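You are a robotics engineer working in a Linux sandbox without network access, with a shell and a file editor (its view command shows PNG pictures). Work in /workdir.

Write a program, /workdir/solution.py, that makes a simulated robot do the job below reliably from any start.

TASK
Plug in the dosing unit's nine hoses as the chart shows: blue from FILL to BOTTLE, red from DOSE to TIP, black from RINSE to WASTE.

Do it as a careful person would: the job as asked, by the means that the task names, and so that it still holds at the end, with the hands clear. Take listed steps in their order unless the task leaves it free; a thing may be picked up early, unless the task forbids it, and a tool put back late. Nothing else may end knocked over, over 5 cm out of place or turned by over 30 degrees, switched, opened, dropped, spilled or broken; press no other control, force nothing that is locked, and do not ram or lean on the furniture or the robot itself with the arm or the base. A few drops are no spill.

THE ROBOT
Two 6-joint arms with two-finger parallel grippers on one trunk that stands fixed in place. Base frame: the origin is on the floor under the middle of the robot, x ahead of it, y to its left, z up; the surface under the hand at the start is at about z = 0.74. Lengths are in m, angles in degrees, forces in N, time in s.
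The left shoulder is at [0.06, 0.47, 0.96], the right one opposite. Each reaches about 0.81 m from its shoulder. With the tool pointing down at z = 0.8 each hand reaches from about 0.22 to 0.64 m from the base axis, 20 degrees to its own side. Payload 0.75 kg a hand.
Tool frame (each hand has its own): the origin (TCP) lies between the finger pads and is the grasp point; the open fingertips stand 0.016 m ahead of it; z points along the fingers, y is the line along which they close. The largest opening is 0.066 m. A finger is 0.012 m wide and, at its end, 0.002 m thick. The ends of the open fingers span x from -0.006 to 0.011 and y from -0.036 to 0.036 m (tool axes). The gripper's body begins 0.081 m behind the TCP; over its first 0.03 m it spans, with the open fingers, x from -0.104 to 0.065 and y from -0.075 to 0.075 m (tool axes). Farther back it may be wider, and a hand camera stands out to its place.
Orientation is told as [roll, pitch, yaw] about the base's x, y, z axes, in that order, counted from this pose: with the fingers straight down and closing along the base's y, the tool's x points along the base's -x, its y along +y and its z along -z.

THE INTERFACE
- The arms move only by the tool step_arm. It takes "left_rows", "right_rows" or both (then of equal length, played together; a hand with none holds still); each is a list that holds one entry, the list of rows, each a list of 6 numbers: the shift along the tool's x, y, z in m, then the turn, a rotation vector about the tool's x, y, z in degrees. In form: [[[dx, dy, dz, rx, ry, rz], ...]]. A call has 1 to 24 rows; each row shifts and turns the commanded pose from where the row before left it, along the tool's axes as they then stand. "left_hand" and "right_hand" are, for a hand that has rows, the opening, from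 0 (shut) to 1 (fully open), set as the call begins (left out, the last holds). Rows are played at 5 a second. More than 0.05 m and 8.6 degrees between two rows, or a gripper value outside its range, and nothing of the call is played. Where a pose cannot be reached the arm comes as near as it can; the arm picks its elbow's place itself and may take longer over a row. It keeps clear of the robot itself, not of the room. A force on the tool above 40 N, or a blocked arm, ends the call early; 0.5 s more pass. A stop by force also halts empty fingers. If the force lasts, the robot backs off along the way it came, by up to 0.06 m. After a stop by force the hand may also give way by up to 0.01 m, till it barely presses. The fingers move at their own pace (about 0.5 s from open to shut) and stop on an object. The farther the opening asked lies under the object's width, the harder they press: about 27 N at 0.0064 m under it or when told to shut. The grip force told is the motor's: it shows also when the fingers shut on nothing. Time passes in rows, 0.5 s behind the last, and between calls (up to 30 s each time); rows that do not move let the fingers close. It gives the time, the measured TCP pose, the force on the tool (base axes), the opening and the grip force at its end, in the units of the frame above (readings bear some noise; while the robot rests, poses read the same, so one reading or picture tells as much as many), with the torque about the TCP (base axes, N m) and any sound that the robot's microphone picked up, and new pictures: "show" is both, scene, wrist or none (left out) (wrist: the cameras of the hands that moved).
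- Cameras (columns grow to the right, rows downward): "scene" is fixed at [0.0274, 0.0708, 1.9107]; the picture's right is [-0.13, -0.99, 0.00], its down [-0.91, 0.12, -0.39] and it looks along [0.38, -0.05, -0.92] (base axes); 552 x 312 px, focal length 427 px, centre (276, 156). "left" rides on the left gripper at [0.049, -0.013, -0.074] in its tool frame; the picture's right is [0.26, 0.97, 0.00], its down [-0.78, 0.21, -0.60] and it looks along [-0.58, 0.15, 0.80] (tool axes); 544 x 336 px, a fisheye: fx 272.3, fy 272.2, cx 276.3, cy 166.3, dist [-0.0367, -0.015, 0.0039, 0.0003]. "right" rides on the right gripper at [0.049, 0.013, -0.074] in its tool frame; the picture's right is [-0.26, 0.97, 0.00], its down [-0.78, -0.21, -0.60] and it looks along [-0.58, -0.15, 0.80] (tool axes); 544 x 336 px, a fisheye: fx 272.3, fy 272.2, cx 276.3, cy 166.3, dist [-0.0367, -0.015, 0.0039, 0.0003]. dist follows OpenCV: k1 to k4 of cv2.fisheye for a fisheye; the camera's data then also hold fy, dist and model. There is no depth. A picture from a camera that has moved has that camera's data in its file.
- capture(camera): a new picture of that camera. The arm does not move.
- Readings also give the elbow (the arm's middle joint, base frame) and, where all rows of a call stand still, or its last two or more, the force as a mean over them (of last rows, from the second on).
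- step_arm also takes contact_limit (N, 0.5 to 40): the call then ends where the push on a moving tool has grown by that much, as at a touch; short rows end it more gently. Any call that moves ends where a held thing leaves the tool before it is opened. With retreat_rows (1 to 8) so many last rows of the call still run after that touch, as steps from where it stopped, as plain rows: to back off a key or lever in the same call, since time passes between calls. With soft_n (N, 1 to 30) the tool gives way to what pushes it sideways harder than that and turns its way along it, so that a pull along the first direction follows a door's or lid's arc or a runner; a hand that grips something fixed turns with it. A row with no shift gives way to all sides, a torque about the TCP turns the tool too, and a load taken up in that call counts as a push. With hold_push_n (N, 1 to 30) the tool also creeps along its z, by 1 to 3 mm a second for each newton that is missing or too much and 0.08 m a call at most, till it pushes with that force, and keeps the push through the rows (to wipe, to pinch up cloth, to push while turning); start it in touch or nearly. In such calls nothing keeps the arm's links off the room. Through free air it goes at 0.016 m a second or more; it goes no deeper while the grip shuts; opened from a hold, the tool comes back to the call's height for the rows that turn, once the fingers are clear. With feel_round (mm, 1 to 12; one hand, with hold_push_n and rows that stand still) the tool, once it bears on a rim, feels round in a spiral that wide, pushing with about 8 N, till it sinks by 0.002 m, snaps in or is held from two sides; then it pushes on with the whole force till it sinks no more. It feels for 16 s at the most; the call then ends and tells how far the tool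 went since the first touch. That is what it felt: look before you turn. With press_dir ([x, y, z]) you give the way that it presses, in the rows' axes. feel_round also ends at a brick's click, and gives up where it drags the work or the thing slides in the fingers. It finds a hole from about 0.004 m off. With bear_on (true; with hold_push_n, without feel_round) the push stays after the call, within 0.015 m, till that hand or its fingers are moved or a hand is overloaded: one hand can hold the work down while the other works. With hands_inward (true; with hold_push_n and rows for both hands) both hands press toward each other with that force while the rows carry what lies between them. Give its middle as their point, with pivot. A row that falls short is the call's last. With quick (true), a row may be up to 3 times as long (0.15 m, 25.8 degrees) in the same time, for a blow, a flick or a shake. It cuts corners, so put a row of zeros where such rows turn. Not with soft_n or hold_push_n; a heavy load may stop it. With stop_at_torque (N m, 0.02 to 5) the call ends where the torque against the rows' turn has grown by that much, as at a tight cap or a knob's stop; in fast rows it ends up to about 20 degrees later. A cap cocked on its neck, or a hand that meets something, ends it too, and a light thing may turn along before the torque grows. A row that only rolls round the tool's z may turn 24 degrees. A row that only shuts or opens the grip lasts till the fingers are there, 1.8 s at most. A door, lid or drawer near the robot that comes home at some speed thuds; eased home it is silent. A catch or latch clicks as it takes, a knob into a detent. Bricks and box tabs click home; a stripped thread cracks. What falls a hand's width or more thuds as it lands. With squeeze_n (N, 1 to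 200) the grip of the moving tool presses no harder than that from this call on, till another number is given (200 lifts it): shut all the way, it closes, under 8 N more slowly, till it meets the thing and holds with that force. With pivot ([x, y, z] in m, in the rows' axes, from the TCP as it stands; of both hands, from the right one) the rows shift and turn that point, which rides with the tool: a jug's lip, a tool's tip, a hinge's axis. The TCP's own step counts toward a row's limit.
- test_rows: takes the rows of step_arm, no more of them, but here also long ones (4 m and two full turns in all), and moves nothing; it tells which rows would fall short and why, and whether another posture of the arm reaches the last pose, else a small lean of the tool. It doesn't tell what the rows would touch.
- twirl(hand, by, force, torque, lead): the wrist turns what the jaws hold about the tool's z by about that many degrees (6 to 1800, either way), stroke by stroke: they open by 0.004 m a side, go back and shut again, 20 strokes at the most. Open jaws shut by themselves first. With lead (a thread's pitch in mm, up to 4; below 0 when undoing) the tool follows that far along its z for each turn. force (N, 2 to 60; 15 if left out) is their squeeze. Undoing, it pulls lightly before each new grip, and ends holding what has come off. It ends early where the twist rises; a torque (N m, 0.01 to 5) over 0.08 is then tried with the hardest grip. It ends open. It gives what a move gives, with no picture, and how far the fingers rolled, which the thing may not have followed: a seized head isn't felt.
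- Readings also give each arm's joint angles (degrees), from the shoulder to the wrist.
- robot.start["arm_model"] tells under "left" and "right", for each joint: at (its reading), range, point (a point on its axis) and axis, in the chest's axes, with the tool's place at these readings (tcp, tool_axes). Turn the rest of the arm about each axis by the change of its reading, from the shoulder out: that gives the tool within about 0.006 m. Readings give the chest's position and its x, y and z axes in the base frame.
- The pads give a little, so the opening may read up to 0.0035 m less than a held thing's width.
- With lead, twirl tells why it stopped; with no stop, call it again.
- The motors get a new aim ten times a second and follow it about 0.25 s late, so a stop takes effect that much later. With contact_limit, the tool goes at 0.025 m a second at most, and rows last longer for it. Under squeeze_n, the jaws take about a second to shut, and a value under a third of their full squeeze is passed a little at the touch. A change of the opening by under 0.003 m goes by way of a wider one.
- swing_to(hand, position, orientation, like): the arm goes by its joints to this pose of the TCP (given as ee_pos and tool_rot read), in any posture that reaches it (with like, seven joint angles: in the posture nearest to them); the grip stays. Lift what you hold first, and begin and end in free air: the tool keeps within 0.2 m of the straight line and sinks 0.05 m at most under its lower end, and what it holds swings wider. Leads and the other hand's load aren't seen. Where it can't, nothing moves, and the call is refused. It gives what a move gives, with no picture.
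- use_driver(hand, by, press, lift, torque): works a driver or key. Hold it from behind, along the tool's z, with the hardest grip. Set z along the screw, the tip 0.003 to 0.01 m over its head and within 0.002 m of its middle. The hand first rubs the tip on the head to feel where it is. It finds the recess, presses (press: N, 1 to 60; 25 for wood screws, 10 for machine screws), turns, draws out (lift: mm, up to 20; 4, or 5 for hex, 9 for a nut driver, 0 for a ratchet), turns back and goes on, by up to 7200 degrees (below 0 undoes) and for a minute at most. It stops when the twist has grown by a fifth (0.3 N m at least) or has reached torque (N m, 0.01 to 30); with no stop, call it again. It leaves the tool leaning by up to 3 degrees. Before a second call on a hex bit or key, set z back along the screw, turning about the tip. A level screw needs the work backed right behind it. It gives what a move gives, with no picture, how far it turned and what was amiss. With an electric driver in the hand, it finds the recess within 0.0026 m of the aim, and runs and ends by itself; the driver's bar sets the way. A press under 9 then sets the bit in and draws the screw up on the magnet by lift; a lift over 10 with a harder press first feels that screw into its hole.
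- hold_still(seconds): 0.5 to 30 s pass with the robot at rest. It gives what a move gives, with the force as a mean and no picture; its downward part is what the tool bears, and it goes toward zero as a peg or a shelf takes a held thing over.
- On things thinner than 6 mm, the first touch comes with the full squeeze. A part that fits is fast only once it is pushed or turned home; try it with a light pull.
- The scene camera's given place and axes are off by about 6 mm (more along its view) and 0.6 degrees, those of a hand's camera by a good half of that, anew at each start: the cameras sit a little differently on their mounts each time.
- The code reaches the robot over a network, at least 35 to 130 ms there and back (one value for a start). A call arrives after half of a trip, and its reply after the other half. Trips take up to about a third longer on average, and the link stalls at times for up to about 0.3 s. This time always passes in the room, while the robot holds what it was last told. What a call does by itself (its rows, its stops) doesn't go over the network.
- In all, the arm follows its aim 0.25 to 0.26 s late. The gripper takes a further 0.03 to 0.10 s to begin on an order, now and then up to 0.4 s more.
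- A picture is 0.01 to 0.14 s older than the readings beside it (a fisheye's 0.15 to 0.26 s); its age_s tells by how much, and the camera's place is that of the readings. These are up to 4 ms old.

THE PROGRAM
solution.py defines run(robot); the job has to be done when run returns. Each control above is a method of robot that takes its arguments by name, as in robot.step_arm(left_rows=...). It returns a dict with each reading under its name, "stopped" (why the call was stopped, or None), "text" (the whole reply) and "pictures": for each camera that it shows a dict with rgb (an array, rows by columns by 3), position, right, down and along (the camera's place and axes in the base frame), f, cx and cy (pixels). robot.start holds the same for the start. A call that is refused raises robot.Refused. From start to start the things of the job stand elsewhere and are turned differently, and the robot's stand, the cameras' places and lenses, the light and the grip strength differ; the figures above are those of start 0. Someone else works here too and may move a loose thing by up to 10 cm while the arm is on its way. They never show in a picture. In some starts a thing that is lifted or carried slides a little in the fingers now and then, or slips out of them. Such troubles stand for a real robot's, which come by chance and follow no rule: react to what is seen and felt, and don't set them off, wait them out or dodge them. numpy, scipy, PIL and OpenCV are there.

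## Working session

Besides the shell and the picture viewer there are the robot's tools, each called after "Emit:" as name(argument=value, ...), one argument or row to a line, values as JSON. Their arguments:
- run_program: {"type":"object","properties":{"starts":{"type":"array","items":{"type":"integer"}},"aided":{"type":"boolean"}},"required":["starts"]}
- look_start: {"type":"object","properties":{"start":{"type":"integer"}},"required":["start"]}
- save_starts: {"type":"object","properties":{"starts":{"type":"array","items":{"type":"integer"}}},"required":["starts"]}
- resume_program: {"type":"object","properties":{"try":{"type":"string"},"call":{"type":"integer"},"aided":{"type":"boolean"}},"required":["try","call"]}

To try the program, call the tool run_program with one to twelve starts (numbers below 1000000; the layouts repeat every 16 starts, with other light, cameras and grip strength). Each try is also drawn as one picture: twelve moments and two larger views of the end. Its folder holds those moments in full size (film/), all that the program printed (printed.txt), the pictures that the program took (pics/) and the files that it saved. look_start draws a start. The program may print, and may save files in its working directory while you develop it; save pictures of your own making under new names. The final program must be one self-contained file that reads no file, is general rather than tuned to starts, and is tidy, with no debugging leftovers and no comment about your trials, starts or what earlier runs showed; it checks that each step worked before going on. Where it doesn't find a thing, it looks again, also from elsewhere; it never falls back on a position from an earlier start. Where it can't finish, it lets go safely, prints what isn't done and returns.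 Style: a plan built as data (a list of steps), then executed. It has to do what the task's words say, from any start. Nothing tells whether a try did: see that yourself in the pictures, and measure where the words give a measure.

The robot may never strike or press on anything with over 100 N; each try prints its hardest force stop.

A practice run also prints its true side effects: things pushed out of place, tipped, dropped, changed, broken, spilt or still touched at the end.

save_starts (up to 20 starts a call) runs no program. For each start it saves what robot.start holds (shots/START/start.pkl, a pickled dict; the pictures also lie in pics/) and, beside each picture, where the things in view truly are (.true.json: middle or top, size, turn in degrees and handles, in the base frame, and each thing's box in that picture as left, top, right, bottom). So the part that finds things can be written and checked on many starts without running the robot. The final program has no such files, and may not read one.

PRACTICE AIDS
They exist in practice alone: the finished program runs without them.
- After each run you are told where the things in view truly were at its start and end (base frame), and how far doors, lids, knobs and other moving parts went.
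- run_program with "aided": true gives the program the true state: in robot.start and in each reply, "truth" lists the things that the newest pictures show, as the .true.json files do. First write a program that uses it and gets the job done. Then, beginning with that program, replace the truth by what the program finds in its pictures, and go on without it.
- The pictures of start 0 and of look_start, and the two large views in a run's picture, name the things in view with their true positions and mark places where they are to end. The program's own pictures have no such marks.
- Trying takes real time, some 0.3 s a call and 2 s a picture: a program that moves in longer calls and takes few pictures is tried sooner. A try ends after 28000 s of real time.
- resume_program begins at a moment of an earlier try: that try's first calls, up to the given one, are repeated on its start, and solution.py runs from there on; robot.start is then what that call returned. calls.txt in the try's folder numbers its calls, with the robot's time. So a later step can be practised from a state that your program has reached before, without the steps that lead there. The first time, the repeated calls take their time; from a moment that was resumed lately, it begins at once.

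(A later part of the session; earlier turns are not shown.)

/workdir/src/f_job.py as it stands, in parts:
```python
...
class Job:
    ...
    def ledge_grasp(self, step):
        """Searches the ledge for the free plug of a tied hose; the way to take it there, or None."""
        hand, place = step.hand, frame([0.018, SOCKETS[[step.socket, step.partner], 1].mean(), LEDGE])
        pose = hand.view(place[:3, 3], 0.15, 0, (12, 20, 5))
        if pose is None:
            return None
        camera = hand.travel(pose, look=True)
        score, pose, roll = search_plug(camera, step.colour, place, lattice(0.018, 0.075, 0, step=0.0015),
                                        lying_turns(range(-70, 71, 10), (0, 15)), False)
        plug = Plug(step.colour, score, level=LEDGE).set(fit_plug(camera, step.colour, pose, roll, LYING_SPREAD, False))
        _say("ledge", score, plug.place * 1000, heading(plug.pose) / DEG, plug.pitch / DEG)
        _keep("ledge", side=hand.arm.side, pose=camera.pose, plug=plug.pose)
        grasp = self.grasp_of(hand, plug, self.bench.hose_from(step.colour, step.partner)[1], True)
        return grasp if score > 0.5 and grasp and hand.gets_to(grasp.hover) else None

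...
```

```bash
cd /workdir && sed -n 285,432p src/f_job.py
```

```text
        score, pose, roll = search_plug(camera, plug.colour, plug.pose, lattice(0.008, 0.005, 0, step=0.0007),
                                        lying_turns((0, 4, -4, 8, -8), (0, 6, 12, 18)), True)
        pose = fit_plug(camera, plug.colour, pose, roll, LYING_SPREAD, True)
        _say("  relocate", difference(plug.pose, pose)[:3] * 1000, difference(plug.pose, pose)[3:] / DEG, score)
        _keep("plug", pose=camera.pose, colour=plug.colour, plug=pose, roll=roll, prior=plug.pose)
        if score < 0.17:
            raise Trouble("the plug is no longer where it lay")
        plug.set(pose)

    def rake(self, hand, grasp):
        """Sets one fingertip between a plug and what lies against it, and draws the plug away over the hose."""
        for shift, height in ((0.004, 0.015), (0.004, 0.0065), (RAKE, 0.0065)):
            hand.go(grasp.aside(shift, height), pace=0.2)
            _say("    rake", (carried(inverse(grasp.plug.pose), hand.tool[:3, 3]) - grasp.hold[:3, 3]) * 1000, hand.arm.force)
            hand.settle(grasp.aside(shift, height))
            _say("    rake", (carried(inverse(grasp.plug.pose), hand.tool[:3, 3]) - grasp.hold[:3, 3]) * 1000, hand.arm.force)
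        camera, plug = hand.arm.camera().seen_from(hand.unit), grasp.plug
        plug.pose = plug.pose @ frame(grasp.away * (RAKE - 0.004) * Y)
        self.relocate(camera, plug)
        plug.pose = plug.pose @ frame(grasp.away * 0.003 * Y)
        grasp.away = 0
        return camera

    def straddle(self, hand, grasp):
        """Sets the fingertips on the table to both sides of a plug. The touch tells the table's true height."""
        above = shifted(grasp.pose, 0.016 * Z)
        camera = hand.go(shifted(above, 0.015 * Z), above, pace=0.6, gap=grasp.gap, look=True)
        self.relocate(camera, grasp.plug)
        if grasp.plug.pitch > 5 * DEG:
            grasp = self.grasp_of(hand, grasp.plug, grasp.course, False) or grasp
            hand.go(shifted(grasp.pose, 0.016 * Z), pace=0.4, gap=grasp.gap)
        for _ in range(3):
            if grasp.away:
                camera = self.rake(hand, grasp)
            else:
                hand.settle(shifted(grasp.pose, 0.013 * Z))
            hand.go(shifted(grasp.pose, 0.002 * Z), pace=0.2)
            hand.touch()
            rise, sight = hand.tool[2, 3] - grasp.pose[2, 3], grasp.plug.place - camera.eye
            grasp.plug.pose = shifted(grasp.plug.pose, sight * min(rise, 0.0015) / sight[2])
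            miss = carried(inverse(grasp.plug.pose), hand.tool[:3, 3]) - grasp.hold[:3, 3]
            _say("  down", rise * 1000, miss * 1000, hand.arm.force)
            if rise > 0.004:
                break
            if -0.005 < miss[0] < 0.0035 and abs(miss[1]) < 0.005:
                return
            hand.go(shifted(hand.tool, 0.013 * Z), pace=0.3)
        raise Trouble("the fingers did not get round the plug")

    def pick(self, hand, grasp):
        """Takes a plug and lifts it a little; gives its pose in the tool's frame."""
        self.bench.plugs = [plug for plug in self.bench.plugs if plug is not grasp.plug]
        self.bench.misses.append(grasp.plug.place)
        self.straddle(hand, grasp)
        hand.arm.grip(0.0)
        self.check_grip(hand)
        held = inverse(hand.tool) @ grasp.plug.pose @ tipped(grasp.plug.pitch)
        held[1, 3], held[1, 0] = 0, 0
        held[:3, 0] = direction(held[:3, 0])
        self.held = unrolled(held)
        self.bench.forget(grasp.plug, grasp.course)
        lifted = shifted(hand.tool, [-0.02 * (grasp.plug.level == LEDGE), 0, 0.03])
        held = self.in_hand(hand, hand.go(lifted, pace=0.4, look=True), grasp.plug.colour, True)
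        self.bench.misses.pop()
        return held

    def holds(self, hand):
        return HELD_GAP[0] < hand.arm.gap < HELD_GAP[1]

    def check_grip(self, hand):
        if not self.holds(hand):
            raise Trouble(f"the {hand.arm.side} hand does not hold a plug")

    def in_hand(self, hand, camera, colour, fresh=False):
        """Measures how the plug sits between the fingers: on its corners or its flats, and if it has slid."""
        self.check_grip(hand)
        camera, gap = camera.at(hand.arm.mount), hand.arm.gap
        rolls = np.radians([0] if gap > 0.0127 else [30] if gap < 0.0118 else [-17, 17])
        turns = [(frame(turn=pitch * DEG * Y), roll, (pitch / 160) ** 2)
                 for pitch in sorted(range(-24, 25, 4), key=abs) for roll in rolls]
        shifts = lattice(0.009, 0, 0.006, step=0.0005)
        shifts = shifts[carried(self.held, shifts)[:, 2] < 0.018]
        prices = (norm(shifts / [0.048, 1, 0.024])) ** 2
        wide = search_plug(camera, colour, self.held, shifts, turns, True, prices)
        near = search_plug(camera, colour, self.held, lattice(0.004 * fresh, 0, 0, step=0.0005), turns[:len(rolls)], True)
        slid = wide[0] > near[0] + (0.04 if fresh else 0.07)
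        score, start, roll = wide if slid else near
        spread = (0.001, 0.0002, 0.0007 if slid or fresh else 0.0004, 0.1, 0.04, 0.005)
        fitted = fit_plug(camera, colour, start, roll, spread, True)
        _say("  held", fitted[:3, 3] * 1000, "off", difference(self.held, fitted) * ([1000] * 3 + [57.3] * 3), "scores", near[0], wide[0], "SLID" * int(slid), gap * 1000)
        _keep("held", side=hand.arm.side, pose=camera.pose, colour=colour, plug=fitted, prior=self.held, roll=roll)
        if slid and score < 0.18:
            raise Trouble("the plug has shifted in the fingers")
        if slid or fresh:
            self.held = unrolled(fitted)
        return unrolled(fitted)

    # ------------------------------------------------------------ carrying

    def landing(self, step):
        """Where best to set down the free plug of a hose in a lower socket, and the pose that it springs back to."""
        hand, options = step.hand, []
        for angle in np.arange(48, 101, 4) * DEG:
            chord = 0.235 - 0.017 * angle ** 2
            place = seat(step.lower, HOME_DEPTH)[:3, 3] + [-chord * np.cos(angle), hand.sign * chord * np.sin(angle), LYING]
            rest = frame(place - [0.066 * (angle - 44 * DEG), 0.026 * hand.sign, 0], hand.sign * (np.pi - 1.36 * angle) * Z)
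            if box_distance(place, UNIT_BOXES) < 0.045:
                continue
            cost = abs(angle - step.fan) / (20 * DEG) + self.bench.crowding(rest[:3, 3]) + self.bench.crowding(place) / 4
            cost += sum(3 * np.exp(-(min(beside(rest, other), beside(other, rest)) / 0.025) ** 2)
                        for socket, other in self.laid.items() if socket != step.lower)
            for turn in (0, 12 * DEG):
                pose = rest @ hold_on(-hand.sign * turn, 20 * DEG, 0, 0.03)
                cost += 0 if hand.allows(pose, 0.03) and abs(hand.winding(pose)) < 200 * DEG else 1
            options.append((cost, angle, place, rest))
        _say("landing", min(options)[0], min(options)[1] / DEG, min(options)[3][:3, 3] * 1000, np.array([o[0] for o in options]))
        return min(options)[2:]

    def entry(self, hand, socket, held):
        """The turn of the plug about its axis that leaves the arm most room at a socket."""
        options = []
        for roll in np.array([0, 8, -8, 16, -16, 24, -24]) * DEG:
            poses = [seat(socket, depth) @ frame(turn=roll * X) @ inverse(held) for depth in (-0.015, HOME_DEPTH)]
            if hand.clearance(poses[1], HELD_GAP[1]) > 0.001:
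                options.append((min(*map(hand.margin, poses), 10 * DEG) - 0.3 * abs(roll), roll))
        if not options or max(options)[0] < -8 * DEG:
            raise Trouble("the plug sits too askew in the fingers")
        return frame(turn=max(options)[1] * X)

    def carry_loose(self, step, grasp, held, before):
        """Lifts a hose clear, sets its free plug down beside the unit and leads the held one in."""
        hand, start, grip = step.hand, step.hand.tool, inverse(held)
        landing, rest = self.landing(step)
        inward = direction((before[:3, 3] - 0.03 * X - landing) * [1, 1, 0])
        yaw = np.arctan2(inward[1], inward[0])
        arc = [frame(landing + radius * (np.cos(rise * DEG) * inward + np.sin(rise * DEG) * Z), share * yaw * Z) @ grip
               for radius, rise, share in ((0.262, 78, 1), (0.218, 68, 1), (0.214, 50, 0.9), (0.205, 32, 0.5))]
        routes = []
        for share, hub in product((0.4, 0.2, 0, -0.2), (False, True)):
            place = start[:3, 3] + share * (grasp.course[-1] - grasp.plug.place)
            place[1:] = np.clip(place[1], -0.42, 0.42), CARRY
            top = hand.above(shifted(start, place - start[:3, 3]), CARRY)
            routes.append([top, *(hand.hubs(start, arc[0], CARRY) if hub else []), arc[0]])
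        hand.go(*hand.first_clear(routes, HELD_GAP[1]), pace=0.7)
        self.laid[step.socket] = rest
        return arc[1:] + [shifted(before, [-0.005, 0, 0.03])]

    def carry_tied(self, step, held, before):
```

```bash
cd /workdir && sed -i 's/return grasp if score > 0.5 and grasp and hand.gets_to(grasp.hover) else None/return grasp if score > 0.68 and grasp and hand.gets_to(grasp.hover) else None/' src/f_job.py && dev/mk.sh && python3 dev/names.py; tail -30 solution.py; cp -r src dev/src_v7
```

```text
undefined {} {}
unused []

# ==== development harness
import pickle as _pickle, time as _time, traceback as _tb, os as _os
np.set_printoptions(linewidth=220, suppress=True, precision=2)
_LOG = []; _NOTES = []
class _Logged:
    def __init__(s, robot):
        s._r = robot; s.start = robot.start; s.Refused = robot.Refused; _LOG.append(('start', {}, robot.start))
    def __getattr__(s, name):
        def call(**k):
            o = getattr(s._r, name)(**k); _LOG.append((name, k, o)); return o
        return call
def _say(*a):
    t = [o['time'] for _, _, o in _LOG if 'time' in o][-1]
    _OUT.write(f'[{len(_LOG)-1} {t}] ' + ' '.join(str(np.round(x, 2)) if isinstance(x, (float, np.ndarray)) else str(x) for x in a) + '\n'); _OUT.flush()
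def _keep(kind, **k): _NOTES.append((kind, len(_LOG) - 1, k))
_run = run
def run(robot):
    global _OUT
    _OUT = open('dbg.txt', 'w'); t = _time.time()
    try: _run(_Logged(robot))
    except BaseException:
        _OUT.write(_tb.format_exc()); raise
    finally:
        _say('wall', _time.time() - t, 'cpu', _time.process_time())
        for _, _, o in _LOG:
            for p in (o.get('pictures') or {}).values():
                if 'rgb' in p: p['png'] = cv2.imencode('.png', p.pop('rgb'))[1]
        _pickle.dump((_LOG, _NOTES), open('log.pkl', 'wb'))
_STEPS = 99
```

Emit:
run_program(
  starts=[54,30,57,59,60,49,78,70,19,21,23,26],
)

```text
start 54: the program ran to its end; ended at 1067 s after 645 calls; force stops 0; side effects: none; picture: runs/027_start54/film.png
truly, at the start (base frame, m): blue hose middle [0.513, 0.155, 0.743]; blue hose plug middle [0.394, 0.138, 0.746], turned 173.0 degrees; blue hose plug middle [0.633, 0.171, 0.746], turned -153.0 degrees; blue hose middle [0.509, -0.379, 0.743]; blue hose plug middle [0.39, -0.366, 0.746], turned 159.0 degrees; blue hose plug middle [0.629, -0.393, 0.746], turned -167.0 degrees; blue hose middle [0.554, 0.25, 0.745]; blue hose plug middle [0.434, 0.252, 0.746], turned 177.0 degrees; blue hose plug middle [0.674, 0.256, 0.746], turned -151.0 degrees; red hose middle [0.526, -0.535, 0.743]; red hose plug middle [0.406, -0.529, 0.746], turned 171.0 degrees; red hose plug middle [0.646, -0.541, 0.746], turned -172.0 degrees; red hose middle [0.399, 0.283, 0.743]; red hose plug middle [0.284, 0.246, 0.746], turned -122.0 degrees; red hose plug middle [0.514, 0.317, 0.746], turned -102.0 degrees; red hose middle [0.454, -0.253, 0.743]
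truly, at the end (base frame, m): blue hose middle [0.431, -0.03, 0.795]; blue hose plug middle [0.463, -0.041, 0.775], turned 100.0 degrees; blue hose plug middle [0.518, -0.041, 0.831], turned -81.0 degrees; blue hose middle [0.435, -0.202, 0.805]; blue hose plug middle [0.463, -0.225, 0.776], turned -173.0 degrees; blue hose plug middle [0.518, -0.157, 0.831], turned 86.0 degrees; blue hose middle [0.43, 0.07, 0.795]; blue hose plug middle [0.463, 0.041, 0.775], turned 137.0 degrees; blue hose plug middle [0.518, 0.075, 0.831], turned -31.0 degrees; red hose middle [0.431, -0.201, 0.793]; red hose plug middle [0.463, -0.191, 0.776], turned -123.0 degrees; red hose plug middle [0.518, -0.191, 0.832], turned 88.0 degrees; red hose middle [0.433, 0.071, 0.802]; red hose plug middle [0.518, 0.041, 0.831], turned 94.0 degrees; red hose plug middle [0.463, 0.075, 0.776], turned -47.0 degrees; red hose middle [0.432, -0.104, 0.801]
All nine hoses are plugged in.

start 30: the program ran to its end; ended at 1304 s after 739 calls; force stops 0; side effects: none; picture: runs/027_start30/film.png
truly, at the start (base frame, m): blue hose middle [0.539, 0.157, 0.743]; blue hose plug middle [0.419, 0.144, 0.746], turned 151.0 degrees; blue hose plug middle [0.659, 0.163, 0.746], turned -129.0 degrees; blue hose middle [0.506, -0.424, 0.743]; blue hose plug middle [0.394, -0.38, 0.746], turned 130.0 degrees; blue hose plug middle [0.617, -0.469, 0.746], turned 163.0 degrees; blue hose middle [0.481, 0.349, 0.743]; blue hose plug middle [0.361, 0.348, 0.746], turned 166.0 degrees; blue hose plug middle [0.601, 0.35, 0.746], turned -160.0 degrees; red hose middle [0.515, -0.541, 0.743]; red hose plug middle [0.396, -0.526, 0.746], turned 167.0 degrees; red hose plug middle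 [0.634, -0.556, 0.746], turned -176.0 degrees; red hose middle [0.461, 0.236, 0.743]; red hose plug middle [0.341, 0.238, 0.746], turned 173.0 degrees; red hose plug middle [0.582, 0.234, 0.746], turned -170.0 degrees; red hose middle [0.393, -0.263, 0.743]
truly, at the end (base frame, m): blue hose middle [0.379, 0.068, 0.796]; blue hose plug middle [0.413, 0.041, 0.775], turned 94.0 degrees; blue hose plug middle [0.468, 0.075, 0.831], turned -25.0 degrees; blue hose middle [0.385, -0.2, 0.806]; blue hose plug middle [0.468, -0.157, 0.832], turned -90.0 degrees; blue hose plug middle [0.413, -0.225, 0.776], turned -45.0 degrees; blue hose middle [0.383, -0.028, 0.793]; blue hose plug middle [0.413, -0.041, 0.776], turned 96.0 degrees; blue hose plug middle [0.468, -0.041, 0.831], turned -87.0 degrees; red hose middle [0.381, -0.203, 0.795]; red hose plug middle [0.413, -0.191, 0.776], turned -113.0 degrees; red hose plug middle [0.468, -0.191, 0.832], turned 88.0 degrees; red hose middle [0.394, 0.082, 0.804]; red hose plug middle [0.468, 0.041, 0.832], turned 90.0 degrees; red hose plug middle [0.413, 0.075, 0.776], turned -99.0 degrees; red hose middle [0.382, -0.105, 0.8]
blue hose into ACID BOTTLE: no blue plug lies where it can be taken
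blue hose into ACID BOTTLE: no blue plug lies where it can be taken
blue hose into ACID BOTTLE: no blue plug lies where it can be taken
All nine hoses are plugged in.

start 57: the program ran to its end; ended at 1054 s after 641 calls; force stops 0; side effects: none; picture: runs/027_start57/film.png
truly, at the start (base frame, m): blue hose middle [0.43, 0.101, 0.743]; blue hose plug middle [0.311, 0.081, 0.746], turned 175.0 degrees; blue hose plug middle [0.548, 0.121, 0.746], turned -151.0 degrees; blue hose middle [0.389, -0.411, 0.743]; blue hose plug middle [0.268, -0.417, 0.746], turned 168.0 degrees; blue hose plug middle [0.509, -0.405, 0.746], turned -158.0 degrees; blue hose middle [0.411, 0.28, 0.743]; blue hose plug middle [0.293, 0.307, 0.746], turned 152.0 degrees; blue hose plug middle [0.528, 0.253, 0.746], turned -174.0 degrees; red hose middle [0.406, -0.529, 0.743]; red hose plug middle [0.286, -0.531, 0.746], turned -179.0 degrees; red hose plug middle [0.526, -0.526, 0.746], turned -178.0 degrees; red hose middle [0.511, 0.102, 0.743]; red hose plug middle [0.393, 0.078, 0.746], turned -175.0 degrees; red hose plug middle [0.629, 0.125, 0.746], turned -158.0 degrees; red hose middle [0.405, -0.334, 0.743]
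truly, at the end (base frame, m): blue hose middle [0.381, -0.08, 0.795]; blue hose plug middle [0.413, -0.091, 0.775], turned 93.0 degrees; blue hose plug middle [0.468, -0.091, 0.832], turned 73.0 degrees; blue hose middle [0.384, -0.252, 0.812]; blue hose plug middle [0.413, -0.275, 0.776], turned -90.0 degrees; blue hose plug middle [0.468, -0.207, 0.832], turned -88.0 degrees; blue hose middle [0.381, 0.022, 0.796]; blue hose plug middle [0.413, -0.009, 0.775], turned -94.0 degrees; blue hose plug middle [0.468, 0.025, 0.831], turned -91.0 degrees; red hose middle [0.384, -0.155, 0.806]; red hose plug middle [0.468, -0.125, 0.832], turned -92.0 degrees; red hose plug middle [0.413, -0.159, 0.775], turned -86.0 degrees; red hose middle [0.383, 0.022, 0.8]; red hose plug middle [0.413, 0.025, 0.775], turned 94.0 degrees; red hose plug middle [0.468, -0.009, 0.831], turned -71.0 degrees; red hose middle [0.38, -0.254, 0.796]
All nine hoses are plugged in.

start 59: the program ran to its end; ended at 1043 s after 652 calls; force stops 0; side effects: none; picture: runs/027_start59/film.png
truly, at the start (base frame, m): blue hose middle [0.465, 0.13, 0.743]; blue hose plug middle [0.353, 0.085, 0.746], turned -173.0 degrees; blue hose plug middle [0.576, 0.175, 0.746], turned -139.0 degrees; blue hose middle [0.383, -0.327, 0.745]; blue hose plug middle [0.264, -0.34, 0.746], turned -127.0 degrees; blue hose plug middle [0.496, -0.29, 0.747], turned -154.0 degrees; blue hose middle [0.502, 0.343, 0.743]; blue hose plug middle [0.382, 0.335, 0.746], turned 169.0 degrees; blue hose plug middle [0.622, 0.351, 0.746], turned -157.0 degrees; red hose middle [0.461, -0.486, 0.744]; red hose plug middle [0.341, -0.487, 0.747], turned -179.0 degrees; red hose plug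 middle [0.581, -0.485, 0.746], turned 72.0 degrees; red hose middle [0.351, 0.273, 0.743]; red hose plug middle [0.231, 0.287, 0.746], turned 167.0 degrees; red hose plug middle [0.47, 0.26, 0.746], turned -176.0 degrees; red hose middle [0.476, -0.308, 0.743]
truly, at the end (base frame, m): blue hose middle [0.381, -0.029, 0.796]; blue hose plug middle [0.413, -0.041, 0.775], turned 109.0 degrees; blue hose plug middle [0.468, -0.041, 0.832], turned -89.0 degrees; blue hose middle [0.381, -0.195, 0.804]; blue hose plug middle [0.413, -0.225, 0.776], turned 112.0 degrees; blue hose plug middle [0.468, -0.157, 0.832], turned 88.0 degrees; blue hose middle [0.38, 0.07, 0.796]; blue hose plug middle [0.413, 0.041, 0.775], turned 178.0 degrees; blue hose plug middle [0.468, 0.075, 0.832], turned -67.0 degrees; red hose middle [0.383, -0.105, 0.804]; red hose plug middle [0.468, -0.075, 0.832], turned -90.0 degrees; red hose plug middle [0.413, -0.109, 0.776], turned -78.0 degrees; red hose middle [0.384, 0.072, 0.803]; red hose plug middle [0.413, 0.075, 0.776], turned 113.0 degrees; red hose plug middle [0.468, 0.041, 0.831], turned -87.0 degrees; red hose middle [0.382, -0.207, 0.804]
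All nine hoses are plugged in.

start 60: the program ran to its end; ended at 1074 s after 680 calls; force stops 0; side effects: none; picture: runs/027_start60/film.png
truly, at the start (base frame, m): blue hose middle [0.51, 0.188, 0.744]; blue hose plug middle [0.399, 0.141, 0.747], turned -156.0 degrees; blue hose plug middle [0.623, 0.231, 0.746], turned -71.0 degrees; blue hose middle [0.47, -0.385, 0.743]; blue hose plug middle [0.351, -0.367, 0.746], turned 157.0 degrees; blue hose plug middle [0.589, -0.403, 0.746], turned -169.0 degrees; blue hose middle [0.494, 0.275, 0.743]; blue hose plug middle [0.374, 0.271, 0.746], turned 145.0 degrees; blue hose plug middle [0.614, 0.279, 0.746], turned -153.0 degrees; red hose middle [0.381, -0.509, 0.743]; red hose plug middle [0.261, -0.513, 0.746], turned 175.0 degrees; red hose plug middle [0.501, -0.505, 0.746], turned -167.0 degrees; red hose middle [0.426, 0.264, 0.744]; red hose plug middle [0.307, 0.252, 0.746], turned -90.0 degrees; red hose plug middle [0.546, 0.274, 0.75], turned 87.0 degrees; red hose middle [0.415, -0.265, 0.743]
truly, at the end (base frame, m): blue hose middle [0.382, -0.028, 0.794]; blue hose plug middle [0.468, -0.041, 0.832], turned 90.0 degrees; blue hose plug middle [0.413, -0.041, 0.776], turned -90.0 degrees; blue hose middle [0.385, -0.201, 0.815]; blue hose plug middle [0.413, -0.225, 0.776], turned 45.0 degrees; blue hose plug middle [0.468, -0.157, 0.832], turned 91.0 degrees; blue hose middle [0.381, 0.072, 0.796]; blue hose plug middle [0.468, 0.075, 0.832], turned 91.0 degrees; blue hose plug middle [0.413, 0.041, 0.775], turned -47.0 degrees; red hose middle [0.381, -0.104, 0.806]; red hose plug middle [0.468, -0.075, 0.832], turned -90.0 degrees; red hose plug middle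 [0.413, -0.109, 0.776], turned 51.0 degrees; red hose middle [0.385, 0.074, 0.806]; red hose plug middle [0.413, 0.075, 0.775], turned -151.0 degrees; red hose plug middle [0.468, 0.041, 0.832], turned -88.0 degrees; red hose middle [0.38, -0.203, 0.796]
All nine hoses are plugged in.

start 49: the program ran to its end; ended at 1064 s after 656 calls; force stops 0; side effects: none; picture: runs/027_start49/film.png
truly, at the start (base frame, m): blue hose middle [0.352, 0.137, 0.743]; blue hose plug middle [0.233, 0.118, 0.746], turned 174.0 degrees; blue hose plug middle [0.471, 0.155, 0.746], turned -152.0 degrees; blue hose middle [0.495, -0.36, 0.743]; blue hose plug middle [0.378, -0.334, 0.746], turned 153.0 degrees; blue hose plug middle [0.613, -0.386, 0.746], turned -173.0 degrees; blue hose middle [0.49, 0.367, 0.743]; blue hose plug middle [0.371, 0.35, 0.746], turned 173.0 degrees; blue hose plug middle [0.609, 0.382, 0.746], turned -153.0 degrees; red hose middle [0.437, -0.487, 0.743]; red hose plug middle [0.317, -0.489, 0.746], turned 174.0 degrees; red hose plug middle [0.558, -0.485, 0.746], turned -168.0 degrees; red hose middle [0.367, 0.28, 0.743]; red hose plug middle [0.247, 0.288, 0.746], turned 170.0 degrees; red hose plug middle [0.487, 0.273, 0.746], turned -173.0 degrees; red hose middle [0.405, -0.303, 0.743]
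truly, at the end (base frame, m): blue hose middle [0.38, 0.07, 0.796]; blue hose plug middle [0.468, 0.075, 0.831], turned 92.0 degrees; blue hose plug middle [0.413, 0.041, 0.776], turned 90.0 degrees; blue hose middle [0.386, -0.202, 0.812]; blue hose plug middle [0.413, -0.225, 0.776], turned -30.0 degrees; blue hose plug middle [0.468, -0.157, 0.832], turned 89.0 degrees; blue hose middle [0.384, -0.026, 0.794]; blue hose plug middle [0.413, -0.041, 0.776], turned 98.0 degrees; blue hose plug middle [0.468, -0.041, 0.832], turned -90.0 degrees; red hose middle [0.382, -0.105, 0.805]; red hose plug middle [0.468, -0.075, 0.832], turned -92.0 degrees; red hose plug middle [0.413, -0.109, 0.776], turned -90.0 degrees; red hose middle [0.383, 0.072, 0.801]; red hose plug middle [0.468, 0.041, 0.831], turned 95.0 degrees; red hose plug middle [0.413, 0.075, 0.775], turned 0.0 degrees; red hose middle [0.38, -0.204, 0.797]
All nine hoses are plugged in.

start 78: the program ran to its end; ended at 1227 s after 718 calls; force stops 0; side effects: none; picture: runs/027_start78/film.png
truly, at the start (base frame, m): blue hose middle [0.539, 0.157, 0.743]; blue hose plug middle [0.419, 0.144, 0.746], turned 151.0 degrees; blue hose plug middle [0.659, 0.163, 0.746], turned -129.0 degrees; blue hose middle [0.506, -0.424, 0.743]; blue hose plug middle [0.395, -0.379, 0.746], turned 130.0 degrees; blue hose plug middle [0.618, -0.469, 0.746], turned 163.0 degrees; blue hose middle [0.481, 0.349, 0.743]; blue hose plug middle [0.361, 0.348, 0.746], turned 166.0 degrees; blue hose plug middle [0.601, 0.35, 0.746], turned -160.0 degrees; red hose middle [0.515, -0.541, 0.743]; red hose plug middle [0.396, -0.526, 0.746], turned 167.0 degrees; red hose plug middle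 [0.635, -0.556, 0.746], turned -176.0 degrees; red hose middle [0.461, 0.237, 0.743]; red hose plug middle [0.341, 0.238, 0.746], turned 173.0 degrees; red hose plug middle [0.581, 0.234, 0.746], turned -170.0 degrees; red hose middle [0.393, -0.263, 0.743]
truly, at the end (base frame, m): blue hose middle [0.381, 0.068, 0.791]; blue hose plug middle [0.413, 0.041, 0.775], turned 114.0 degrees; blue hose plug middle [0.468, 0.075, 0.831], turned -88.0 degrees; blue hose middle [0.384, -0.199, 0.808]; blue hose plug middle [0.468, -0.157, 0.832], turned -90.0 degrees; blue hose plug middle [0.413, -0.225, 0.776], turned -67.0 degrees; blue hose middle [0.382, -0.029, 0.794]; blue hose plug middle [0.413, -0.041, 0.776], turned 100.0 degrees; blue hose plug middle [0.468, -0.041, 0.832], turned -89.0 degrees; red hose middle [0.381, -0.201, 0.794]; red hose plug middle [0.413, -0.191, 0.776], turned -120.0 degrees; red hose plug middle [0.468, -0.191, 0.832], turned 89.0 degrees; red hose middle [0.385, 0.074, 0.81]; red hose plug middle [0.468, 0.041, 0.832], turned 91.0 degrees; red hose plug middle [0.413, 0.075, 0.776], turned -106.0 degrees; red hose middle [0.382, -0.104, 0.801]
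blue hose into ACID BOTTLE: no blue plug lies where it can be taken
blue hose into ACID BOTTLE: no blue plug lies where it can be taken
All nine hoses are plugged in.

start 70: the program ran to its end; ended at 1080 s after 694 calls; force stops 0; side effects: none; picture: runs/027_start70/film.png
truly, at the start (base frame, m): blue hose middle [0.513, 0.155, 0.743]; blue hose plug middle [0.394, 0.138, 0.746], turned 173.0 degrees; blue hose plug middle [0.632, 0.172, 0.746], turned -153.0 degrees; blue hose middle [0.51, -0.379, 0.743]; blue hose plug middle [0.39, -0.365, 0.746], turned 159.0 degrees; blue hose plug middle [0.629, -0.392, 0.746], turned -167.0 degrees; blue hose middle [0.554, 0.251, 0.745]; blue hose plug middle [0.434, 0.252, 0.746], turned 177.0 degrees; blue hose plug middle [0.674, 0.256, 0.746], turned -151.0 degrees; red hose middle [0.526, -0.535, 0.743]; red hose plug middle [0.406, -0.529, 0.746], turned 171.0 degrees; red hose plug middle [0.646, -0.541, 0.746], turned -172.0 degrees; red hose middle [0.399, 0.283, 0.743]; red hose plug middle [0.284, 0.246, 0.746], turned -122.0 degrees; red hose plug middle [0.514, 0.317, 0.746], turned -102.0 degrees; red hose middle [0.454, -0.253, 0.743]
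truly, at the end (base frame, m): blue hose middle [0.431, -0.029, 0.796]; blue hose plug middle [0.463, -0.041, 0.775], turned 98.0 degrees; blue hose plug middle [0.518, -0.041, 0.831], turned -84.0 degrees; blue hose middle [0.434, -0.201, 0.805]; blue hose plug middle [0.463, -0.225, 0.775], turned -179.0 degrees; blue hose plug middle [0.518, -0.157, 0.831], turned 78.0 degrees; blue hose middle [0.43, 0.071, 0.796]; blue hose plug middle [0.463, 0.041, 0.776], turned 173.0 degrees; blue hose plug middle [0.518, 0.075, 0.831], turned -67.0 degrees; red hose middle [0.431, -0.202, 0.794]; red hose plug middle [0.463, -0.191, 0.776], turned -159.0 degrees; red hose plug middle [0.518, -0.191, 0.831], turned 87.0 degrees; red hose middle [0.432, 0.07, 0.803]; red hose plug middle [0.518, 0.041, 0.832], turned 90.0 degrees; red hose plug middle [0.463, 0.075, 0.775], turned -38.0 degrees; red hose middle [0.432, -0.104, 0.803]
All nine hoses are plugged in.

start 19: the program ran to its end; ended at 1065 s after 638 calls; force stops 0; side effects: none; picture: runs/027_start19/film.png
truly, at the start (base frame, m): blue hose middle [0.461, 0.146, 0.743]; blue hose plug middle [0.348, 0.106, 0.746], turned -175.0 degrees; blue hose plug middle [0.575, 0.186, 0.746], turned -141.0 degrees; blue hose middle [0.472, -0.357, 0.743]; blue hose plug middle [0.353, -0.345, 0.746], turned 140.0 degrees; blue hose plug middle [0.591, -0.378, 0.746], turned -164.0 degrees; blue hose middle [0.373, 0.296, 0.743]; blue hose plug middle [0.254, 0.283, 0.746], turned 172.0 degrees; blue hose plug middle [0.493, 0.308, 0.746], turned -155.0 degrees; red hose middle [0.408, -0.508, 0.743]; red hose plug middle [0.29, -0.485, 0.746], turned 162.0 degrees; red hose plug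 middle [0.526, -0.531, 0.746], turned 180.0 degrees; red hose middle [0.348, 0.255, 0.743]; red hose plug middle [0.228, 0.245, 0.746], turned 178.0 degrees; red hose plug middle [0.468, 0.265, 0.746], turned -164.0 degrees; red hose middle [0.404, -0.326, 0.743]
truly, at the end (base frame, m): blue hose middle [0.38, 0.069, 0.794]; blue hose plug middle [0.468, 0.075, 0.831], turned 94.0 degrees; blue hose plug middle [0.413, 0.041, 0.776], turned 73.0 degrees; blue hose middle [0.382, -0.197, 0.804]; blue hose plug middle [0.413, -0.225, 0.776], turned -121.0 degrees; blue hose plug middle [0.468, -0.157, 0.831], turned 87.0 degrees; blue hose middle [0.381, -0.031, 0.794]; blue hose plug middle [0.468, -0.041, 0.831], turned 100.0 degrees; blue hose plug middle [0.413, -0.041, 0.775], turned -87.0 degrees; red hose middle [0.381, -0.207, 0.804]; red hose plug middle [0.468, -0.191, 0.832], turned -91.0 degrees; red hose plug middle [0.413, -0.191, 0.776], turned -83.0 degrees; red hose middle [0.382, 0.071, 0.8]; red hose plug middle [0.468, 0.041, 0.831], turned -134.0 degrees; red hose plug middle [0.413, 0.075, 0.775], turned -87.0 degrees; red hose middle [0.381, -0.104, 0.803]
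All nine hoses are plugged in.

start 21: the program ran to its end; ended at 1053 s after 653 calls; force stops 0; side effects: none; picture: runs/027_start21/film.png
truly, at the start (base frame, m): blue hose middle [0.44, 0.135, 0.743]; blue hose plug middle [0.325, 0.099, 0.746], turned -177.0 degrees; blue hose plug middle [0.555, 0.17, 0.746], turned -144.0 degrees; blue hose middle [0.474, -0.392, 0.743]; blue hose plug middle [0.364, -0.345, 0.746], turned -174.0 degrees; blue hose plug middle [0.582, -0.445, 0.746], turned -136.0 degrees; blue hose middle [0.425, 0.352, 0.743]; blue hose plug middle [0.307, 0.328, 0.746], turned 177.0 degrees; blue hose plug middle [0.543, 0.375, 0.746], turned -150.0 degrees; red hose middle [0.491, -0.545, 0.743]; red hose plug middle [0.376, -0.509, 0.746], turned 156.0 degrees; red hose plug middle [0.605, -0.582, 0.746], turned 173.0 degrees; red hose middle [0.479, 0.271, 0.743]; red hose plug middle [0.36, 0.252, 0.746], turned -177.0 degrees; red hose plug middle [0.598, 0.29, 0.746], turned -160.0 degrees; red hose middle [0.446, -0.266, 0.743]
truly, at the end (base frame, m): blue hose middle [0.382, -0.029, 0.795]; blue hose plug middle [0.413, -0.041, 0.775], turned 105.0 degrees; blue hose plug middle [0.468, -0.041, 0.832], turned -89.0 degrees; blue hose middle [0.384, -0.199, 0.808]; blue hose plug middle [0.468, -0.157, 0.832], turned -90.0 degrees; blue hose plug middle [0.413, -0.225, 0.776], turned -73.0 degrees; blue hose middle [0.38, 0.071, 0.796]; blue hose plug middle [0.413, 0.041, 0.776], turned -144.0 degrees; blue hose plug middle [0.468, 0.075, 0.831], turned -87.0 degrees; red hose middle [0.382, -0.202, 0.795]; red hose plug middle [0.413, -0.191, 0.776], turned 93.0 degrees; red hose plug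 middle [0.468, -0.191, 0.832], turned 90.0 degrees; red hose middle [0.384, 0.072, 0.804]; red hose plug middle [0.468, 0.041, 0.832], turned 91.0 degrees; red hose plug middle [0.413, 0.075, 0.776], turned 90.0 degrees; red hose middle [0.38, -0.103, 0.804]
All nine hoses are plugged in.

start 23: the program ran to its end; ended at 1014 s after 630 calls; force stops 0; side effects: none; picture: runs/027_start23/film.png
truly, at the start (base frame, m): blue hose middle [0.464, 0.227, 0.743]; blue hose plug middle [0.358, 0.17, 0.747], turned -151.0 degrees; blue hose plug middle [0.571, 0.282, 0.746], turned -138.0 degrees; blue hose middle [0.48, -0.303, 0.743]; blue hose plug middle [0.367, -0.262, 0.746], turned 145.0 degrees; blue hose plug middle [0.593, -0.345, 0.746], turned 179.0 degrees; blue hose middle [0.474, 0.335, 0.743]; blue hose plug middle [0.354, 0.327, 0.746], turned 169.0 degrees; blue hose plug middle [0.594, 0.343, 0.746], turned -157.0 degrees; red hose middle [0.491, -0.491, 0.743]; red hose plug middle [0.373, -0.516, 0.746], turned -175.0 degrees; red hose plug middle [0.609, -0.467, 0.746], turned -158.0 degrees; red hose middle [0.446, 0.132, 0.743]; red hose plug middle [0.331, 0.096, 0.746], turned -169.0 degrees; red hose plug middle [0.561, 0.168, 0.746], turned -152.0 degrees; red hose middle [0.41, -0.344, 0.743]
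truly, at the end (base frame, m): blue hose middle [0.381, -0.03, 0.794]; blue hose plug middle [0.468, -0.041, 0.831], turned 98.0 degrees; blue hose plug middle [0.413, -0.041, 0.775], turned -77.0 degrees; blue hose middle [0.384, -0.2, 0.805]; blue hose plug middle [0.468, -0.157, 0.831], turned -93.0 degrees; blue hose plug middle [0.413, -0.225, 0.775], turned 36.0 degrees; blue hose middle [0.38, 0.07, 0.795]; blue hose plug middle [0.413, 0.041, 0.775], turned -163.0 degrees; blue hose plug middle [0.468, 0.075, 0.831], turned -86.0 degrees; red hose middle [0.381, -0.202, 0.796]; red hose plug middle [0.413, -0.191, 0.776], turned 101.0 degrees; red hose plug middle [0.468, -0.191, 0.832], turned 90.0 degrees; red hose middle [0.382, 0.071, 0.803]; red hose plug middle [0.413, 0.075, 0.775], turned -167.0 degrees; red hose plug middle [0.468, 0.041, 0.831], turned -84.0 degrees; red hose middle [0.381, -0.103, 0.805]
All nine hoses are plugged in.

start 26: the program ran to its end; ended at 1022 s after 653 calls; force stops 0; side effects: none; picture: runs/027_start26/film.png
truly, at the start (base frame, m): blue hose middle [0.409, 0.122, 0.743]; blue hose plug middle [0.29, 0.109, 0.746], turned 172.0 degrees; blue hose plug middle [0.529, 0.134, 0.746], turned -155.0 degrees; blue hose middle [0.453, -0.395, 0.743]; blue hose plug middle [0.334, -0.379, 0.746], turned 158.0 degrees; blue hose plug middle [0.572, -0.411, 0.746], turned -168.0 degrees; blue hose middle [0.511, 0.252, 0.743]; blue hose plug middle [0.403, 0.305, 0.746], turned 143.0 degrees; blue hose plug middle [0.624, 0.213, 0.746], turned 141.0 degrees; red hose middle [0.477, -0.536, 0.743]; red hose plug middle [0.357, -0.538, 0.746], turned 175.0 degrees; red hose plug middle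 [0.597, -0.534, 0.746], turned -168.0 degrees; red hose middle [0.455, 0.173, 0.743]; red hose plug middle [0.334, 0.174, 0.746], turned 173.0 degrees; red hose plug middle [0.575, 0.172, 0.746], turned -170.0 degrees; red hose middle [0.489, -0.29, 0.743]
truly, at the end (base frame, m): blue hose middle [0.382, 0.069, 0.791]; blue hose plug middle [0.413, 0.041, 0.776], turned -148.0 degrees; blue hose plug middle [0.468, 0.075, 0.831], turned -87.0 degrees; blue hose middle [0.382, -0.197, 0.803]; blue hose plug middle [0.413, -0.225, 0.776], turned 128.0 degrees; blue hose plug middle [0.468, -0.157, 0.832], turned 88.0 degrees; blue hose middle [0.382, -0.029, 0.792]; blue hose plug middle [0.468, -0.041, 0.831], turned 92.0 degrees; blue hose plug middle [0.413, -0.041, 0.775], turned -71.0 degrees; red hose middle [0.382, -0.207, 0.801]; red hose plug middle [0.468, -0.191, 0.831], turned -94.0 degrees; red hose plug middle [0.413, -0.191, 0.775], turned -57.0 degrees; red hose middle [0.388, 0.077, 0.812]; red hose plug middle [0.413, 0.075, 0.776], turned 42.0 degrees; red hose plug middle [0.468, 0.041, 0.831], turned -87.0 degrees; red hose middle [0.381, -0.104, 0.803]
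All nine hoses are plugged in.
```

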